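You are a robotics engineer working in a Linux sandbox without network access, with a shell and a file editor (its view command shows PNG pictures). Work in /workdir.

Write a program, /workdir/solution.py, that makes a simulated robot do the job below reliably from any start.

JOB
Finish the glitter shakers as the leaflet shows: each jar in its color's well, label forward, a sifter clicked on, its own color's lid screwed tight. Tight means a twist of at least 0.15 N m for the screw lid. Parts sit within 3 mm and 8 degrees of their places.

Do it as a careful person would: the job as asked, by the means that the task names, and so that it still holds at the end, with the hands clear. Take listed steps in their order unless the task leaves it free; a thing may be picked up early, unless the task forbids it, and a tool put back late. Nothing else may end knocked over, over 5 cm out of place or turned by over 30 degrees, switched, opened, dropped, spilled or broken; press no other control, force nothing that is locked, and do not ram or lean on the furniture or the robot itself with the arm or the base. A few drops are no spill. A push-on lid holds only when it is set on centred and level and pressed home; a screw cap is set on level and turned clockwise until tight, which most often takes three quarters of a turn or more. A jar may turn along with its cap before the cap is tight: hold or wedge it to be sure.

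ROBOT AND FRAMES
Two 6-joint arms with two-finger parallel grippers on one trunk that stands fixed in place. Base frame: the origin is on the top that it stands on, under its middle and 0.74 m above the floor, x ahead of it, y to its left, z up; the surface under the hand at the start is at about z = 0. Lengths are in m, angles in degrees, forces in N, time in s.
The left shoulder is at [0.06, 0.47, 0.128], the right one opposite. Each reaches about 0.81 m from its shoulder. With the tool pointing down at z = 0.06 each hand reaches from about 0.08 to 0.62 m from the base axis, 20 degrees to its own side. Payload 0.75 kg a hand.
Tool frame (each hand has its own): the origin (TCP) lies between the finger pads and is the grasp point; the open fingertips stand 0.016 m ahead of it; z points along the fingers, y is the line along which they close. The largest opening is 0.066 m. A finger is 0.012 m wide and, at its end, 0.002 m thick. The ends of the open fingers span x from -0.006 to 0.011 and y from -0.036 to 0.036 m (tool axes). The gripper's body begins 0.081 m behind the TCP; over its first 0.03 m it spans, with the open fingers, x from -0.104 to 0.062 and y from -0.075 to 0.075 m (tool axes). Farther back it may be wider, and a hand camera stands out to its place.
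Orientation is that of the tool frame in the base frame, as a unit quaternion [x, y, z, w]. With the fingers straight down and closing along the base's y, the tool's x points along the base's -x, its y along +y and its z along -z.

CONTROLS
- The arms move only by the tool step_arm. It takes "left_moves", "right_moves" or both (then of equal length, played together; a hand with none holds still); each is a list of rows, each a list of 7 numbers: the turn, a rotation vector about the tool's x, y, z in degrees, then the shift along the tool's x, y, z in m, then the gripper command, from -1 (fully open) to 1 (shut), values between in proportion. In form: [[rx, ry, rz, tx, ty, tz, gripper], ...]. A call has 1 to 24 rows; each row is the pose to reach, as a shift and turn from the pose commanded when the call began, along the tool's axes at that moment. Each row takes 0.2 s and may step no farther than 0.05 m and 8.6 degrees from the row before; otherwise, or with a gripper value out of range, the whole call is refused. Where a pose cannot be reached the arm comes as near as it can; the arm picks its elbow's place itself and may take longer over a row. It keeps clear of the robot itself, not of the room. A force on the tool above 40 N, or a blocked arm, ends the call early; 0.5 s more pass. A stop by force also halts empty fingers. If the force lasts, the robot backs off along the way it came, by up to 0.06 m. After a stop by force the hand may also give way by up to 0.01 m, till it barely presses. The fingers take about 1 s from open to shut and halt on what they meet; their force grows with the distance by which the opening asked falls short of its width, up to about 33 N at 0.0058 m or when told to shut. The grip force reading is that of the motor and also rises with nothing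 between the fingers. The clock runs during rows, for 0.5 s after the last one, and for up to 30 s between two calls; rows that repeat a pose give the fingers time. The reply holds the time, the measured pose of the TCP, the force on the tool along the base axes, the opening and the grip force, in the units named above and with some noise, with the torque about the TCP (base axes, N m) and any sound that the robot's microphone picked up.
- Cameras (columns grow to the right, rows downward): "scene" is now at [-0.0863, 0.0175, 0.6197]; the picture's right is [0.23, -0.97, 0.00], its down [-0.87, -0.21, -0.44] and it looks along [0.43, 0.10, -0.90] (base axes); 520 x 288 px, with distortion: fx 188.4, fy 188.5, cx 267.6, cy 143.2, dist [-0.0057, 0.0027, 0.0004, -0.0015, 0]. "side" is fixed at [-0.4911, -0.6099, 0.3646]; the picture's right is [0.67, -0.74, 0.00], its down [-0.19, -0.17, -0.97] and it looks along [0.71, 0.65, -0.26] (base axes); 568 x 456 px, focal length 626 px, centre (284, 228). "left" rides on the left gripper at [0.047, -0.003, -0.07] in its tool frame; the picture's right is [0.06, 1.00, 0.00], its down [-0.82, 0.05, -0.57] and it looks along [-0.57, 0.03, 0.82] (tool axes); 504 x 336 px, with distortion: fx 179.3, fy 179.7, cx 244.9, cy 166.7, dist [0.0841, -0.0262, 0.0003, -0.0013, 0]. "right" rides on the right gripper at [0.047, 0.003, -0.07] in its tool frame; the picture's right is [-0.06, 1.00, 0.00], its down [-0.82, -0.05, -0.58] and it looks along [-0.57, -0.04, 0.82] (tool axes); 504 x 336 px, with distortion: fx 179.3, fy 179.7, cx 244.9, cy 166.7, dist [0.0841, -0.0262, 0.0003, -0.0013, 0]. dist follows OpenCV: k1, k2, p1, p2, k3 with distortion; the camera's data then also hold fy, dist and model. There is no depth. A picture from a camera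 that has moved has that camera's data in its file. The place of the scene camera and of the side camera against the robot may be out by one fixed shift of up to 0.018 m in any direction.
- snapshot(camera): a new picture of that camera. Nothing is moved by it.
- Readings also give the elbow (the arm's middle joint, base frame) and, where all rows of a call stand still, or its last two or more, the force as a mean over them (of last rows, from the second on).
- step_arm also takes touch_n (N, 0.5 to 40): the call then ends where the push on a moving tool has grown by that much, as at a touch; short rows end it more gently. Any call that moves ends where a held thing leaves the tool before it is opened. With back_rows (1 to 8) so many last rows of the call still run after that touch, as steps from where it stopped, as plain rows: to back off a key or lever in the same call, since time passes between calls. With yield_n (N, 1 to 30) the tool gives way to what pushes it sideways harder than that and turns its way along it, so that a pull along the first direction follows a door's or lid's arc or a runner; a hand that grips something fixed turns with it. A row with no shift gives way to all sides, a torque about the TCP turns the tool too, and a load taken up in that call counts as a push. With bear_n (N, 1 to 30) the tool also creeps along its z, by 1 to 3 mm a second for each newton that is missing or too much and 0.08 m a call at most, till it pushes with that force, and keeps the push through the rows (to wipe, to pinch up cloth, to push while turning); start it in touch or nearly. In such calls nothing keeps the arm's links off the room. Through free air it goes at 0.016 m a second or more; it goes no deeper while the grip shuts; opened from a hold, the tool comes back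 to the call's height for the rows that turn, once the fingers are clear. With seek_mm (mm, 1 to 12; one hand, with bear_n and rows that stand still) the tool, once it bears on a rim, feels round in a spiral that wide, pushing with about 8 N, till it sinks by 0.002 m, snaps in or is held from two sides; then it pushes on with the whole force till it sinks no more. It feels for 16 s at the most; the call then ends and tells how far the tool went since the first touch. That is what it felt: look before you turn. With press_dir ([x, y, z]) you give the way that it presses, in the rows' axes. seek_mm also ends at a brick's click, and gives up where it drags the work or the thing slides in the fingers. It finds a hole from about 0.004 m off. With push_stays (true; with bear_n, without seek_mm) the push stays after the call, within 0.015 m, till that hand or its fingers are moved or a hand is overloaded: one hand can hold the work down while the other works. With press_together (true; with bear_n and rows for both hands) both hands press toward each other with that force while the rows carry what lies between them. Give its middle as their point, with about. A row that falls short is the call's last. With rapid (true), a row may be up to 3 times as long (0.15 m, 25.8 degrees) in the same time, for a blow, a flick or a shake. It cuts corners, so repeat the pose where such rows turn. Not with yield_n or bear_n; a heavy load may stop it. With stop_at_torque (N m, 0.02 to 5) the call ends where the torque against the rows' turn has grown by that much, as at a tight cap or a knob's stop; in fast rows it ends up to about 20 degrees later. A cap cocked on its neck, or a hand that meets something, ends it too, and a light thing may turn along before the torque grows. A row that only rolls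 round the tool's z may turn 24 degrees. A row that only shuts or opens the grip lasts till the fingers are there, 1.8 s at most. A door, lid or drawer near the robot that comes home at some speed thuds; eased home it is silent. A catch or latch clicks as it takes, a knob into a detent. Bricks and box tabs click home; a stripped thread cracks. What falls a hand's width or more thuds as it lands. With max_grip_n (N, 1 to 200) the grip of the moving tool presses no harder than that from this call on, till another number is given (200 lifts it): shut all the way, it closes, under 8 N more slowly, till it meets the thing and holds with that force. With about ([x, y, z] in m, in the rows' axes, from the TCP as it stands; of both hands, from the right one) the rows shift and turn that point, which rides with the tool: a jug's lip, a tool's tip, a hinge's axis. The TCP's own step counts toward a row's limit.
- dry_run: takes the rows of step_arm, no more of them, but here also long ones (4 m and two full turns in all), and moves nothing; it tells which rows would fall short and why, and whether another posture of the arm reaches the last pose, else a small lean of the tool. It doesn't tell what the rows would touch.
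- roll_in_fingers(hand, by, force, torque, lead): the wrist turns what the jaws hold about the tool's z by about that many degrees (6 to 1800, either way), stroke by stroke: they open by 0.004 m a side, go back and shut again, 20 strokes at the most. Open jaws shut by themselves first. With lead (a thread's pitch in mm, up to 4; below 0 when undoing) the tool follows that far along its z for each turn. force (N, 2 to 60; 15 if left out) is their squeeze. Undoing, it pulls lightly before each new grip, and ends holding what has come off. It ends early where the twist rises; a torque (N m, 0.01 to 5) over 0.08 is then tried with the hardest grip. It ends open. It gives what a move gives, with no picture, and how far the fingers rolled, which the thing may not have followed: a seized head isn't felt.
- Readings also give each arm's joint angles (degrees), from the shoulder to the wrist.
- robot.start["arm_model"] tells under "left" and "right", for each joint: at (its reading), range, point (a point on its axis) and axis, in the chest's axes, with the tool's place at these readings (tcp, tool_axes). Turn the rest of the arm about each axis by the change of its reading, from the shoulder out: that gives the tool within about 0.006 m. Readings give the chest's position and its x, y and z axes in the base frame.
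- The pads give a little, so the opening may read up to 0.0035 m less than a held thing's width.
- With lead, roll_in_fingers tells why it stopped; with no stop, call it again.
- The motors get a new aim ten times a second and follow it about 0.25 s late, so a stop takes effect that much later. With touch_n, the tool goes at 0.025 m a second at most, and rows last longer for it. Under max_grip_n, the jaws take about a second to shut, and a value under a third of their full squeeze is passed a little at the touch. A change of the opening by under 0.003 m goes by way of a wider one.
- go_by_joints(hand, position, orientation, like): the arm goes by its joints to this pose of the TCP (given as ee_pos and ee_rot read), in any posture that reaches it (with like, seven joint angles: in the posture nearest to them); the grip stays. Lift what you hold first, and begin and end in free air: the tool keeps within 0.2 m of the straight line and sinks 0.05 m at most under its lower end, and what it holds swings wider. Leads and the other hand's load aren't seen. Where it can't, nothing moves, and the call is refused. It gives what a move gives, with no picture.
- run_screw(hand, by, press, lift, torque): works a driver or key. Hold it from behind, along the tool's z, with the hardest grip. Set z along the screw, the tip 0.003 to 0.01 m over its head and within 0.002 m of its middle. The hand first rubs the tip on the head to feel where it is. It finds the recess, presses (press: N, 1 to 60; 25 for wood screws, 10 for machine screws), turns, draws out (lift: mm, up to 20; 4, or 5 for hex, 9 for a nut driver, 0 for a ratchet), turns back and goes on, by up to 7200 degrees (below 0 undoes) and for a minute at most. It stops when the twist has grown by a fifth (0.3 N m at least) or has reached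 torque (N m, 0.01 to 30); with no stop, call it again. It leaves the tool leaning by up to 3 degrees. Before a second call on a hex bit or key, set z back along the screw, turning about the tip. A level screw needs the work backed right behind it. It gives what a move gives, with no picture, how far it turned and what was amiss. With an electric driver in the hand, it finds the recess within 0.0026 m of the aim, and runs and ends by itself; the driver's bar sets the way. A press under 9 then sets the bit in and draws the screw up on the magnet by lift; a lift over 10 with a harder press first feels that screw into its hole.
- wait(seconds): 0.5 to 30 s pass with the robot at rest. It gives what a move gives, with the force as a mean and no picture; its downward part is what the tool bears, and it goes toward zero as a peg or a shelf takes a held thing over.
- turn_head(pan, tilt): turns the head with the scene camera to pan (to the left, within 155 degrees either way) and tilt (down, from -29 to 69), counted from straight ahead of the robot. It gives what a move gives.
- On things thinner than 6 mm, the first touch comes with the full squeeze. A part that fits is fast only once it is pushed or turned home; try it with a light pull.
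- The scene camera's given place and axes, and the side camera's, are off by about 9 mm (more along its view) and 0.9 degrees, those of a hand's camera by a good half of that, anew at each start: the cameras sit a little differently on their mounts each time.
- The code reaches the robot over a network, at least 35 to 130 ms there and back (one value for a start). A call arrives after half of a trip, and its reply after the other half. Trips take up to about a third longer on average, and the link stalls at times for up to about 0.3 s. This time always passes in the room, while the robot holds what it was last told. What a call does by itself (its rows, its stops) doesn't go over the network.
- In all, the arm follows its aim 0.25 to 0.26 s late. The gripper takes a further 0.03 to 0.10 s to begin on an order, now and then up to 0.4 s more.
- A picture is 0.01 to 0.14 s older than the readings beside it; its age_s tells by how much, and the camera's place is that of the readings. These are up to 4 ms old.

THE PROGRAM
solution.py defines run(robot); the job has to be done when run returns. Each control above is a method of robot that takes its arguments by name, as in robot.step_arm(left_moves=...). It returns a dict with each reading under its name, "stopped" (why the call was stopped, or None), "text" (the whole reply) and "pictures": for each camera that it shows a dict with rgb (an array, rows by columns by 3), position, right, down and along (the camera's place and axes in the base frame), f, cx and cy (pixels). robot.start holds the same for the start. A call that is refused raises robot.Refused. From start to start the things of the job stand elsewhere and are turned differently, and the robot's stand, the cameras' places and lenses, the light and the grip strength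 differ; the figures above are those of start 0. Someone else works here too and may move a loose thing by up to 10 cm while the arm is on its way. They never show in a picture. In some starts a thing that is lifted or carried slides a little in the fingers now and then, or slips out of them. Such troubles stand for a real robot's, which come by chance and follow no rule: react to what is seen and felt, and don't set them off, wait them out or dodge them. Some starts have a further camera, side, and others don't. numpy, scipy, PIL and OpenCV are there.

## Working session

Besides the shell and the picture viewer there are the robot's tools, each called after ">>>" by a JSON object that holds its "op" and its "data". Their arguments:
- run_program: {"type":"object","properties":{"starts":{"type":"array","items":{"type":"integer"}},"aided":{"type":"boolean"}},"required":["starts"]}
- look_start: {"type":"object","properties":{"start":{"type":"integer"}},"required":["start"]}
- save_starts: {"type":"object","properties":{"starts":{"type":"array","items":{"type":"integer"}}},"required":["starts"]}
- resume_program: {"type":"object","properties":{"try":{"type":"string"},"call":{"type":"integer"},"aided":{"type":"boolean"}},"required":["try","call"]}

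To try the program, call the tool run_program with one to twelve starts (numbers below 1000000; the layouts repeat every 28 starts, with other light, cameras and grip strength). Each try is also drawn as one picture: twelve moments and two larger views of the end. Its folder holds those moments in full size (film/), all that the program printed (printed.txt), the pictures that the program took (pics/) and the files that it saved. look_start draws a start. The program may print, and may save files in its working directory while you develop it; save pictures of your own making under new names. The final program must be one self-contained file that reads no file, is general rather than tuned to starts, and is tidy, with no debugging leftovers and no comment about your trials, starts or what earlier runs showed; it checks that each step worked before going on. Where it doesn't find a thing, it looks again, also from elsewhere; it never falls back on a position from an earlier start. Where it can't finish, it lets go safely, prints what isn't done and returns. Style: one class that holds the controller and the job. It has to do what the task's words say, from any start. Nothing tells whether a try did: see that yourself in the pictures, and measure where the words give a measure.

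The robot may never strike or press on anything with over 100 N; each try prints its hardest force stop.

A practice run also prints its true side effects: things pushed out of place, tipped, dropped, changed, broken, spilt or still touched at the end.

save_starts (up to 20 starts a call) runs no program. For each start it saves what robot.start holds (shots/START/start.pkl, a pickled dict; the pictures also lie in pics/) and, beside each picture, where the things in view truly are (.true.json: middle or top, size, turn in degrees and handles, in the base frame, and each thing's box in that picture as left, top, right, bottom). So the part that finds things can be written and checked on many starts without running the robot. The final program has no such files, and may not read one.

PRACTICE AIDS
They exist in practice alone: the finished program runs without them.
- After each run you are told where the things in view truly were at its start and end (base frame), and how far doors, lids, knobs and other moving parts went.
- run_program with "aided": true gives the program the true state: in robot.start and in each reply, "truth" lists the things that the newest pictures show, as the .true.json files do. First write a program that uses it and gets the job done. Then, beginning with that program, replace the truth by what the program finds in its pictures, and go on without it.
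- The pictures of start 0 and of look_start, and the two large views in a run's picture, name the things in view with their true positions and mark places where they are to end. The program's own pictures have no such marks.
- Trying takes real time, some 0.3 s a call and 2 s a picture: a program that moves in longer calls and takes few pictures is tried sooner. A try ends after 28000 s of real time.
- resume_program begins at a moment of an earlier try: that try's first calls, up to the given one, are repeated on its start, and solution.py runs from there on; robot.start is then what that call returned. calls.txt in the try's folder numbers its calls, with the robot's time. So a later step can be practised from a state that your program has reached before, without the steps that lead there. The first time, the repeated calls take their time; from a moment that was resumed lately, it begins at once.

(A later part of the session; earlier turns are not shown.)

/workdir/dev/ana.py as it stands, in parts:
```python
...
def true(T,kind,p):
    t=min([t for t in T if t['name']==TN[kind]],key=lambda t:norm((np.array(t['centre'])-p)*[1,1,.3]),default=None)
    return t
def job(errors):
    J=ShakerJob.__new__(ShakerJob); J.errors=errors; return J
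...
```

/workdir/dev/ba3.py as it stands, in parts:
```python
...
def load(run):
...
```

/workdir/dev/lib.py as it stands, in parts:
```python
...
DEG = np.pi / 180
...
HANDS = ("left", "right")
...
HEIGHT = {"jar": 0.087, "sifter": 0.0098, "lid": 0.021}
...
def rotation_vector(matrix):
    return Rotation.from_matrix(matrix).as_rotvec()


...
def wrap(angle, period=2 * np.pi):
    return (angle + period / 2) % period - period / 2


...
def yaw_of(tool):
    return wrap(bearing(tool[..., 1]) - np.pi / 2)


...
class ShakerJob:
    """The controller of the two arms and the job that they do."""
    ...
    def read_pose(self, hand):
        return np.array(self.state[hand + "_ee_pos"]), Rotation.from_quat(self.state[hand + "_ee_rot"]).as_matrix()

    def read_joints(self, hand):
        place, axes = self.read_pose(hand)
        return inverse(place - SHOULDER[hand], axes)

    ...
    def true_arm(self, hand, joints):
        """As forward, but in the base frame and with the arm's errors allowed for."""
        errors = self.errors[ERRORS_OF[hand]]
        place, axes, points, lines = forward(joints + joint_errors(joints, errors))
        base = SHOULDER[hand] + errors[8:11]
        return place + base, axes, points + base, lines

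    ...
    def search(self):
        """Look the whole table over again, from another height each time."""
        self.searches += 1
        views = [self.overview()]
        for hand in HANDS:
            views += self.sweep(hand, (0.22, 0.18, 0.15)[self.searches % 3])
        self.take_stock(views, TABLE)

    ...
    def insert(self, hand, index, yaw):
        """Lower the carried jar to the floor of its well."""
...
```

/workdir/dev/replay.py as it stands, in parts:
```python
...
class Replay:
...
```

```bash
cd /workdir && export OMP_NUM_THREADS=1; cat > dev/t10.py <<'EOF'
exec(open('/workdir/dev/ana.py').read().split("if __name__")[0])
run=sys.argv[1]; a,b=map(int,sys.argv[2:4])
D=pickle.load(open(f'/workdir/runs/{run}/lineups.pkl','rb')); J=job(D['errors']); L=pickle.load(open(f'/workdir/runs/{run}/log.pkl','rb'))['log']; last=None
for s in D['steps']:
    if a<=s['n']<=b and s['load']:
        if last is None: h=s['hold']
        p,A=J.true_arm(s['hand'],s['joints'])[:2]; m=p+A@(h[0]+h[1][:,2]*HEIGHT[s['load']]/2); t=true(s['truth'],s['load'],m)
        if last is not None and np.abs(s['joints']-last).max()<.1*DEG: continue
        last=s['joints']; r=L[s['n']-1][2]
        print(s['n'],L[s['n']-1][0][:4],s['joints']/DEG,'way',s['way'].astype(int),'pos',m*1e3,'res',(t['centre']-m)*1e3,'yaw %.1f'%(wrap(t['yaw']*DEG-yaw_of(A))/DEG))
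EOF
python3 dev/t10.py 013_start135 735 775; echo;  python3 dev/t10.py 013_start135 890 925; echo; python3 dev/t10.py 013_start129 1000 1030
```

```text
745 step [-82.0  34.1  77.4   1.7  68.3  -4.7] way [ 0 -1 -1  0  1  0] pos [134.8 -17.0  25.1] res [-0.8  1.0 -0.1] yaw -161.1
746 step [-86.0   9.7  92.4   1.7  77.1  -6.6] way [-1 -1  1 -1  1 -1] pos [  93.8   71.3  142.5] res [ 0.2  0.7  0.5] yaw -161.1
748 wait [-86.0   9.6  92.5   1.7  77.2  -6.6] way [-1 -1  1 -1  1 -1] pos [  93.6   72.1  142.2] res [ 0.4  0.9  0.8] yaw -161.1
750 step [-86.4   5.0 101.5   1.5  73.0  -7.0] way [-1 -1  1 -1 -1 -1] pos [  87.9  101.2  127.6] res [ 0.1  0.8  0.4] yaw -161.1
751 go_b [-86.3   5.3 102.7   1.6  71.3  -6.9] way [ 1  1  1 -1 -1 -1] pos [  88.9  101.4  119.7] res [ 0.1  0.6  0.3] yaw -161.1
752 wait [-86.3   5.4 102.8   1.6  71.2  -6.9] way [ 1  1  1 -1 -1 -1] pos [  88.8  101.4  118.9] res [ 0.2  0.6  0.1] yaw -161.1
754 go_b [-86.3   5.6 103.7   1.6  70.1  -6.9] way [ 1  1  1 -1 -1 -1] pos [  88.8  102.2  113.5] res [ 0.2  0.8  0.5] yaw -161.1
756 wait [-86.3   5.6 103.8   1.6  70.0  -6.9] way [ 1  1  1 -1 -1 -1] pos [  88.9  102.4  112.9] res [ 0.1  0.6  0.1] yaw -161.1
757 go_b [-86.2   5.7 103.8   1.6  70.1  -7.1] way [ 1  1 -1 -1  1 -1] pos [  89.1  102.6  112.3] res [-0.1  0.4  0.7] yaw -161.3
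759 go_b [-86.2   5.7 103.6   1.6  70.2  -7.0] way [ 1  1 -1 -1  1 -1] pos [  89.2  102.2  112.6] res [-0.2  0.8  0.4] yaw -161.3
761 go_b [-86.3   6.2 104.1   1.5  69.1  -7.0] way [ 1  1  1 -1 -1 -1] pos [  88.7  100.5  107.8] res [ 0.3  0.5  0.2] yaw -161.2
762 go_b [-86.2   6.1 104.2   1.3  68.8  -6.8] way [ 1  1  1 -1 -1 -1] pos [  88.4  100.4  107.3] res [-0.4  0.6  0.7] yaw -161.2
763 go_b [-86.1   5.5 103.1   1.6  70.7  -7.0] way [ 1 -1 -1  1  1 -1] pos [  90.0  101.4  116.5] res [-0.0  0.6  0.5] yaw -161.4
764 go_b [-86.2   5.2 103.7   1.7  70.5  -7.0] way [-1 -1  1  1 -1 -1] pos [  90.0  103.4  115.6] res [ 0.0  0.6  0.4] yaw -161.2
766 go_b [-86.2   5.3 104.1   1.4  69.9  -6.9] way [-1  1  1 -1 -1 -1] pos [  88.3  103.1  113.3] res [-0.3  0.9  0.7] yaw -161.2
767 wait [-86.3   5.6 104.0   1.3  70.1  -7.1] way [-1  1  1 -1 -1 -1] pos [  87.5  103.4  111.8] res [-0.5  0.6  0.2] yaw -161.3
768 wait [-86.4   5.6 104.0   1.5  70.0  -7.1] way [-1  1  1 -1 -1 -1] pos [  87.5  103.5  111.7] res [-0.5  0.5  0.3] yaw -161.2
769 go_b [-86.3   5.4 103.8   1.6  70.3  -7.1] way [ 1 -1 -1  1  1 -1] pos [  88.7  103.4  114.3] res [ 0.3  0.6  0.7] yaw -161.2
771 wait [-86.2   5.3 103.7   1.7  70.4  -7.0] way [ 1 -1 -1  1  1 -1] pos [  89.3  103.1  115.3] res [-0.3  0.9  0.7] yaw -161.2
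772 go_b [-86.2   5.3 104.1   1.7  70.0  -6.9] way [ 1  1  1  1 -1 -1] pos [  89.4  103.7  113.5] res [ 0.6  0.3  0.5] yaw -161.1
774 go_b [-86.2   5.5 103.9   1.6  70.4  -6.9] way [-1  1 -1  1  1 -1] pos [  89.5  104.4  112.8] res [ 0.5  0.6  0.2] yaw -161.2
775 wait [-86.2   5.6 103.7   1.6  70.5  -6.9] way [-1  1 -1  1  1 -1] pos [  89.5  103.9  113.1] res [ 0.5  0.1  0.9] yaw -161.2

904 step [-82.1  33.7  78.5   1.7  67.4  -4.5] way [ 0 -1 -1  0  1  0] pos [133.9 -14.6  24.2] res [-0.9 -0.4 -0.2] yaw 15.2
905 step [-74.4  12.0  89.1   1.5  78.1  -9.9] way [ 1 -1  1 -1  1 -1] pos [ 175.7   74.4  143.0] res [-0.7 -0.4  0.0] yaw 15.1
906 wait [-74.3  11.9  89.4   1.3  78.2  -9.8] way [ 1 -1  1 -1  1 -1] pos [ 175.4   75.9  142.8] res [-0.4  0.1  0.2] yaw 15.1
909 step [-75.3   7.2  98.7   1.3  73.6 -10.5] way [-1 -1  1  1 -1 -1] pos [ 161.4  101.8  127.8] res [-0.4  0.2  0.2] yaw 15.2
910 go_b [-75.5   7.3 100.2   1.7  71.9 -11.0] way [-1  1  1  1 -1 -1] pos [ 160.9  103.1  120.0] res [ 0.1 -0.1  0.0] yaw 15.0
911 wait [-75.5   7.5 100.2   1.6  72.0 -11.0] way [-1  1  1  1 -1 -1] pos [ 160.5  103.8  118.0] res [-0.5 -0.8 -0.0] yaw 15.0
913 go_b [-75.4   7.9 100.5   1.6  71.3 -10.8] way [ 1  1  1  1 -1 -1] pos [ 161.1  102.9  114.3] res [-0.1  0.1  0.7] yaw 15.1
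915 go_b [-75.5   7.8 100.9   1.8  70.6 -10.8] way [ 1 -1  1  1 -1 -1] pos [ 161.2  102.8  112.4] res [-0.2  0.2  0.6] yaw 15.3
917 go_b [-75.4   7.8 101.0   1.5  70.7 -10.9] way [ 1 -1  1 -1  1 -1] pos [ 160.8  103.2  112.6] res [ 0.2 -0.2  0.4] yaw 15.0
920 go_b [-75.3   7.8 101.9   1.3  69.4 -10.9] way [ 1  1  1 -1 -1 -1] pos [ 160.6  103.1  107.8] res [-0.6 -0.1  0.2] yaw 14.8
921 go_b [-75.4   7.6 100.8   1.6  71.1 -11.1] way [-1 -1 -1  1  1 -1] pos [ 160.7  103.8  114.4] res [ 0.3  0.2  0.6] yaw 14.9
922 go_b [-75.5   7.2 101.6   1.7  70.5 -11.0] way [-1 -1  1  1 -1 -1] pos [ 160.3  105.6  113.4] res [-0.3 -0.6  0.6] yaw 15.0
924 go_b [-75.5   7.1 101.6   1.6  70.7 -11.2] way [-1  1 -1  1  1 -1] pos [ 159.7  106.3  113.9] res [-0.7 -0.3  0.1] yaw 14.9

1009 step [-76.0  32.2  81.5   2.0  65.4   3.7] way [ 0 -1 -1  0  1  0] pos [ 181.1    1.9   22.4] res [ 4.9  1.1  1.6] yaw -104.1
1010 step [-59.3  32.1  58.0   1.9  88.8   3.1] way [ 1  1 -1 -1  1 -1] pos [ 323.5   34.7  142.3] res [ 5.5  1.3  0.7] yaw -104.5
1011 wait [-59.3  32.2  57.9   1.9  88.8   3.1] way [ 1  1 -1 -1  1 -1] pos [ 323.6   34.5  142.4] res [ 5.4  1.5  1.6] yaw -104.5
1013 step [-59.5  24.6  73.2   1.8  81.5   3.1] way [-1 -1  1 -1 -1 -1] pos [ 304.0   63.6  127.8] res [ 5.0  1.4  1.2] yaw -104.3
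1014 go_b [-59.5  24.8  74.7   1.8  79.9   3.0] way [-1  1  1 -1 -1 -1] pos [ 302.8   64.2  118.7] res [ 5.2  0.8  1.3] yaw -104.4
1015 wait [-59.6  24.9  74.7   1.8  80.0   2.9] way [-1  1  1 -1 -1 -1] pos [ 302.4   63.9  117.8] res [ 5.6  1.1  1.2] yaw -104.4
1016 wait [-59.6  24.9  74.7   1.7  80.0   3.0] way [-1  1  1 -1 -1 -1] pos [ 302.3   63.9  117.6] res [ 4.7  1.1  1.4] yaw -104.4
1017 go_b [-59.8  25.3  75.2   2.3  79.0   2.7] way [-1  1  1  1 -1 -1] pos [ 303.2   63.2  111.4] res [ 4.8  0.8  0.6] yaw -104.3
1018 wait [-59.8  25.3  75.5   2.3  78.5   2.8] way [-1  1  1  1 -1 -1] pos [ 303.2   62.8  110.4] res [ 4.8  1.2  0.6] yaw -104.2
1020 go_b [-59.7  25.3  75.3   2.0  78.8   2.9] way [ 1 -1 -1 -1  1 -1] pos [ 303.0   62.6  111.5] res [ 5.0  1.4  0.5] yaw -104.3
1023 wait [-59.7  25.2  75.1   2.0  78.9   2.8] way [ 1 -1 -1 -1  1 -1] pos [ 303.2   62.4  113.0] res [ 4.8  1.6  1.0] yaw -104.3
1024 wait [-59.7  25.1  75.2   2.0  78.8   2.9] way [ 1 -1 -1 -1  1 -1] pos [ 303.2   62.3  113.5] res [ 4.8  0.7  1.5] yaw -104.3
1025 wait [-59.7  25.1  75.1   2.0  78.9   2.9] way [ 1 -1 -1 -1  1 -1] pos [ 303.3   62.2  114.0] res [ 4.7  0.8  1.0] yaw -104.3
1027 go_b [-59.7  24.9  75.4   2.0  78.5   2.9] way [ 1 -1  1 -1  1 -1] pos [ 303.3   62.3  113.9] res [ 4.7  0.7  1.1] yaw -104.3
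1028 wait [-59.7  24.9  75.5   2.0  78.5   2.7] way [ 1 -1  1 -1  1 -1] pos [ 303.2   62.4  113.8] res [ 4.8  1.6  1.2] yaw -104.5
1029 go_b [-59.5  25.1  76.2   1.7  77.4   3.1] way [ 1  1  1 -1 -1  1] pos [ 303.9   61.9  108.3] res [ 5.1  1.1  0.7] yaw -104.3
1030 go_b [-59.5  25.3  75.2   1.6  78.9   3.1] way [-1  1 -1  1  1  1] pos [ 303.2   63.0  111.7] res [ 5.8  1.0  1.3] yaw -104.3
```

```bash
cd /workdir && export OMP_NUM_THREADS=1; cat > dev/t11.py <<'EOF'
import sys; sys.path.insert(0,'/workdir/dev')
exec(open('/workdir/dev/lib.py').read())
from replay import *
np.set_printoptions(precision=2,suppress=True,linewidth=200)
for run in ('013_start135','013_start129','013_start112','013_start118'):
    R=Replay(run); J=ShakerJob(R); out={h:[] for h in HANDS}
    for n,(name,k,r) in enumerate(R.log):
        if isinstance(r,str): continue
        if 'left_ee_pos' in r: J.state=r
        if name=='snapshot' and k['camera'] in HANDS:
            h=k['camera']; d=json.load(open(R.files[n][:-4]+'.json')); p,a=J.read_pose(h); A=np.array([d['right'],d['down'],d['along']]).T
            m=J.arms[h].mount
            out[h].append(np.r_[((np.array(d['position'])-p)@a-m[0])*1e3,rotation_vector(a.T@A@m[1].T)/DEG])
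    for h in HANDS: v=np.array(out[h]); print(run,h,len(v),'start mount',J.arms[h].mount[0]*1e3,'mean',v.mean(0),'sd',v.std(0))
print(R.start['left_ee_pos'],R.start['left_ee_rot'],{k:v for k,v in R.start['pictures']['left'].items() if k!='rgb'},J.state['left_ee_pos'],J.state['left_ee_rot'],d)
EOF
python3 dev/t11.py
```

```text
013_start135 left 58 start mount [ 45.99  -3.74 -70.29] mean [ 0.4   1.35  0.31 -0.02  0.05  0.03] sd [0.74 1.01 0.16 0.06 0.06 0.04]
013_start135 right 26 start mount [ 46.45   2.84 -71.25] mean [ 0.27 -0.45  0.31  0.01 -0.01  0.02] sd [0.52 0.59 0.17 0.07 0.06 0.05]
013_start129 left 34 start mount [ 46.85  -1.89 -70.16] mean [ 0.86 -0.62  0.13  0.03 -0.    0.06] sd [0.9  0.7  0.17 0.07 0.08 0.04]
013_start129 right 44 start mount [ 47.57   3.39 -70.86] mean [-0.52 -0.16  0.14  0.02 -0.01 -0.  ] sd [0.57 0.52 0.16 0.06 0.06 0.04]
013_start112 left 38 start mount [ 48.09  -1.81 -69.95] mean [-0.19 -1.12 -0.12  0.04  0.03  0.01] sd [0.57 0.61 0.16 0.05 0.04 0.04]
013_start112 right 33 start mount [ 47.8    2.93 -70.75] mean [-0.5   0.16  0.11  0.01 -0.03  0.04] sd [0.48 0.47 0.16 0.06 0.05 0.05]
013_start118 left 25 start mount [ 47.95  -2.   -69.95] mean [-0.14 -1.11 -0.03 -0.06 -0.06  0.  ] sd [0.66 0.8  0.17 0.06 0.05 0.06]
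013_start118 right 33 start mount [ 48.06   2.79 -70.65] mean [-0.48  0.36 -0.05 -0.02  0.08  0.02] sd [0.47 0.47 0.16 0.06 0.06 0.04]
[0.34, 0.091, 0.223] [0.003, 1.0, 0.007, -0.004] {'position': [0.2926, 0.0883, 0.2933], 'right': [-0.0529, 0.9985, 0.0136], 'down': [0.822, 0.0358, 0.5684], 'along': [0.567, 0.0413, -0.8227], 'f': 179.3, 'cx': 244.9, 'cy': 166.7, 'fy': 179.7, 'dist': [0.0841, -0.0262, 0.0003, -0.0013, 0], 'model': 'radial', 'age_s': 0.042} [0.1577, 0.7417, 0.2487] [-0.578, 0.816, -0.013, -0.016] {'position': [0.3068, 0.0891, 0.2223], 'right': [0.8256, 0.5642, -0.0048], 'down': [0.4781, -0.6949, 0.5371], 'along': [0.2997, -0.4457, -0.8435], 'f': 179.3, 'cx': 244.9, 'cy': 166.7, 'fy': 179.7, 'dist': [0.0841, -0.0262, 0.0003, -0.0013, 0], 'model': 'radial', 'age_s': 0.036}
```

```bash
cd /workdir && export OMP_NUM_THREADS=1; cat > dev/t11.py <<'EOF'
import sys; sys.path.insert(0,'/workdir/dev')
exec(open('/workdir/dev/lib.py').read())
from replay import *
np.set_printoptions(precision=2,suppress=True,linewidth=200)
for run in ('013_start135','013_start129','013_start112','013_start118','013_start120'):
    R=Replay(run); J=ShakerJob(R); out={h:[] for h in HANDS}
    for n,(name,k,r) in enumerate(R.log):
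        if isinstance(r,str): continue
        if 'left_ee_pos' in r: J.state=r
        if name=='snapshot' and k['camera'] in HANDS:
            h=k['camera']; d=json.load(open(R.files[n][:-4]+'.json')); p,a=J.read_pose(h)
            q=np.array(J.state[h+'_joint angles'])[[0,1,3,4,5,6]]
            out[h].append((np.array(d['position'])-p,a,J.state['time'],q,J.read_joints(h)/DEG))
    for h in HANDS:
        y=np.concatenate([o[0] for o in out[h]]); X=np.vstack([np.c_[o[1],np.eye(3)] for o in out[h]]); X=X[:,[0,1,2,3,4]]
        c=np.linalg.lstsq(X,y,rcond=None)[0]; res=(y-X@c).reshape(-1,3)*1e3
        print(run,h,'mount',c[:3]*1e3,'base',c[3:]*1e3,'res sd',res.std(0),'first half',res[:len(res)//2].mean(0))
print(out[h][5][3:], out[h][15][3:]); print({k:v for k,v in J.state.items() if 'chest' in k})
EOF
python3 dev/t11.py
```

```text
013_start135 left mount [ 47.26  -2.85 -70.  ] base [ 1.33 -0.85] res sd [0.15 0.15 0.16] first half [ 0.02 -0.03 -0.02]
013_start135 right mount [ 47.24   2.79 -70.95] base [0.97 0.26] res sd [0.16 0.13 0.17] first half [-0.01  0.01  0.04]
013_start129 left mount [ 47.28  -2.82 -70.04] base [0.3 1.2] res sd [0.18 0.14 0.17] first half [ 0.01 -0.02 -0.01]
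013_start129 right mount [ 47.27   2.8  -70.73] base [-0.44  0.76] res sd [0.17 0.19 0.15] first half [ 0.04 -0.01  0.04]
013_start112 left mount [ 47.31  -2.8  -70.07] base [-0.63  0.78] res sd [0.15 0.17 0.16] first half [-0.02 -0.03 -0.  ]
013_start112 right mount [ 47.21   2.8  -70.63] base [-0.68  0.08] res sd [0.18 0.19 0.16] first half [-0.05 -0.02  0.02]
013_start118 left mount [ 47.24  -2.88 -70.  ] base [-0.9   0.78] res sd [0.12 0.16 0.16] first half [-0.   -0.04  0.03]
013_start118 right mount [ 47.28   2.81 -70.68] base [-0.78 -0.08] res sd [0.12 0.15 0.16] first half [-0.04  0.01 -0.03]
013_start120 left mount [ 47.28  -2.8  -70.06] base [0.83 0.62] res sd [0.12 0.14 0.16] first half [-0.02  0.02  0.02]
013_start120 right mount [ 47.33   2.85 -70.6 ] base [0.21 0.77] res sd [0.15 0.2  0.19] first half [-0.   -0.   -0.02]
(array([75.8,  3.9, 86.9,  0.2, 89.2, -0.2]), array([75.86,  3.88, 86.9 ,  0.16, 89.24, -0.18])) (array([57.4, 36.7, 48.9, -1.4, 93.1, -3.7]), array([57.39, 36.64, 48.92, -1.34, 93.07, -3.62]))
{'chest position': [-0.0, 0.0002, 0.128], 'chest axes': [[1.0, 0.0, 0.0], [0.0, 1.0, 0.0], [0.0, 0.0, 1.0]]}
```

```bash
cd /workdir; python3 - <<'EOF'
import re,glob,numpy as np
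rows={}
for f in sorted(glob.glob('runs/013_*/out.txt')):
    for l in open(f):
        m=re.search(r'lower \[(.*?)\] off \[(.*?)\] Fz (\S+)',l)
        if m:
            h=tuple(map(float,m[1].split())); o=list(map(float,m[2].split()))
            if abs(o[2]-h[-1])<1.5 or h[-1]==-30: rows.setdefault(h,[]).append(o+[float(m[3])])
for k,v in rows.items():
    v=np.array(v); print(k,len(v),'mean',v.mean(0).round(2),'sd',v.std(0).round(2),'r50,90,max',np.percentile(np.hypot(v[:,0],v[:,1]),[50,90,100]).round(2))
EOF
grep -A3 -B6 "fingers met" runs/013_start119/out.txt | grep -v Trying | head -34 | cut -c1-170; for r in 120 133; do grep -B4 "TROUBLE the fingers met" runs/013_start$r/out.txt | cut -c1-150; done; grep -B5 "TROUBLE some" runs/013_start123/out.txt | cut -c1-150
```

```text
(21.0, 1.0) 54 mean [-0.07 -0.02  1.75  1.09] sd [0.45 0.43 0.43 0.65] r50,90,max [0.56 0.95 1.39]
(-3.0,) 95 mean [-0.19 -0.06 -2.33  1.17] sd [0.48 0.46 0.61 1.05] r50,90,max [0.56 1.03 2.36]
(-6.0,) 106 mean [-0.1  -0.1  -5.4   0.83] sd [0.47 0.57 0.56 0.71] r50,90,max [0.58 1.11 2.  ]
(-13.0, -21.0, -30.0) 48 mean [ -0.13  -0.18 -27.13   7.15] sd [0.61 0.61 2.84 3.08] r50,90,max [0.74 1.31 2.06]
(26.0, 18.0, 10.0, 4.0, -2.0) 17 mean [-0.06 -0.06 -1.55  3.94] sd [0.67 0.56 0.71 2.9 ] r50,90,max [0.54 1.33 1.83]
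(12.25, 1.0) 60 mean [-0.13  0.01  1.55  1.08] sd [0.53 0.48 0.53 0.58] r50,90,max [0.63 1.09 1.58]
(-9.0,) 25 mean [-0.33 -0.21 -7.89  2.67] sd [0.51 0.57 0.52 1.06] r50,90,max [0.58 1.15 2.51]
(14.0, 1.0) 57 mean [-0.14 -0.05  1.61  1.15] sd [0.53 0.5  0.56 0.48] r50,90,max [0.61 1.23 1.64]
#497 610s   lower [-12.] off [-1.44 -1.49 -7.76] Fz 12.6 
#500 613s TAKE sif right for 0 gap 54 h 2.5 pitch 24 [  98.77 -333.68   -0.49]
#507 629s   locate sif True 0.98 [-0.84 -0.19 -0.57] z -1.1
#507 629s   locate tra True 0.97 [ 0.56  0.03 -0.  ] z 0.0
REFUSED 512 go_by_joints it found no way there; nothing moved
#513 634s   lower [12.25  1.  ] off [11.46 -0.13 24.14] Fz 0.5 
#513 634s TROUBLE the fingers met something on their way down to the sifter
#531 661s   locate cad True 0.96 [ 0.9  -0.52 -0.01] z 0.0
#531 661s   locate tra True 0.99 [-2.26  0.1   0.02] z 0.0
#531 661s   stock 4 lidwh(474,-279) lidpu(304,-314) sif(99,-334) lidgr(93,-89) lidpi(18,-211)
#531 661s TAKE sif right for 0 gap 54 h 2.5 pitch 18 [  98.99 -333.81   -0.99]
#537 673s   locate sif True 0.91 [-0.65 -0.05  0.85] z -0.1
#537 673s   locate tra False None [0. 0. 0.] z 0.0
REFUSED 541 go_by_joints it found no way there; nothing moved
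#542 678s   lower [12.25  1.  ] off [-8.23  0.24 25.95] Fz 0.1 
#542 678s TROUBLE the fingers met something on their way down to the sifter
#560 699s   locate cad True 0.97 [ 0.17 -0.35 -0.01] z 0.0
#560 699s   locate tra True 0.99 [ 0.03  0.21 -0.01] z 0.0
#560 699s   stock 4 lidwh(474,-279) lidpu(304,-314) sif(99,-334) lidgr(93,-89) lidpi(18,-211)
--
REFUSED 571 go_by_joints it found no way there; nothing moved
REFUSED 575 go_by_joints it found no way there; nothing moved
REFUSED 579 go_by_joints it found no way there; nothing moved
REFUSED 583 go_by_joints it found no way there; nothing moved
REFUSED 587 go_by_joints it found no way there; nothing moved
#588 722s   lower [12.25  1.  ] off [13.45  2.53 27.44] Fz 0.8 
#588 722s TROUBLE the fingers met something on their way down to the sifter
#608 751s   locate cad True 0.97 [-0.09  0.05  0.  ] z 0.0
#608 751s   locate tra True 0.99 [-0.07  0.09  0.  ] z 0.0
#608 751s   stock 4 lidwh(474,-280) lidpu(304,-314) sif(99,-334) lidgr(93,-89) lidpi(18,-211)
--
REFUSED 617 go_by_joints it found no way there; nothing moved
REFUSED 621 go_by_joints it found no way there; nothing moved
REFUSED 625 go_by_joints it found no way there; nothing moved
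#597 756s TAKE sif right for 1 gap 54 h 2.5 pitch 12 [ 633.82 -207.46   -0.49]
#605 774s   locate sif True 0.94 [ 0.08 -0.08  0.18] z -0.3
#620 790s   lower [12.25  1.  ] off [0.81 0.07 4.76] Fz 0.8 
Trying again, as the fingers met something on their way down to the sifter.
#620 790s TROUBLE the fingers met something on their way down to the sifter
#534 778s TAKE sif left for 1 gap 54 h 2.5 pitch 0 [358.86 -29.45  -0.21]
#540 785s   locate sif True 0.83 [0.08 0.11 0.1 ] z -0.1
#545 790s   lower [12.25  1.  ] off [-1.18  0.66 18.15] Fz -0.1 
Trying again, as the fingers met something on their way down to the sifter.
#545 790s TROUBLE the fingers met something on their way down to the sifter
#818 1085s DELIVER 1
#818 1085s STAND lidwh [195.   0.   0.]
#823 1096s   load  [-1.05  0.47  3.35]
#824 1097s   lower [26. 18. 10.  4. -2.] off [ 3.85  0.38 30.75] Fz 0.9 
Trying again, as something is in the way of the lid.
#824 1097s TROUBLE something is in the way of the lid
```

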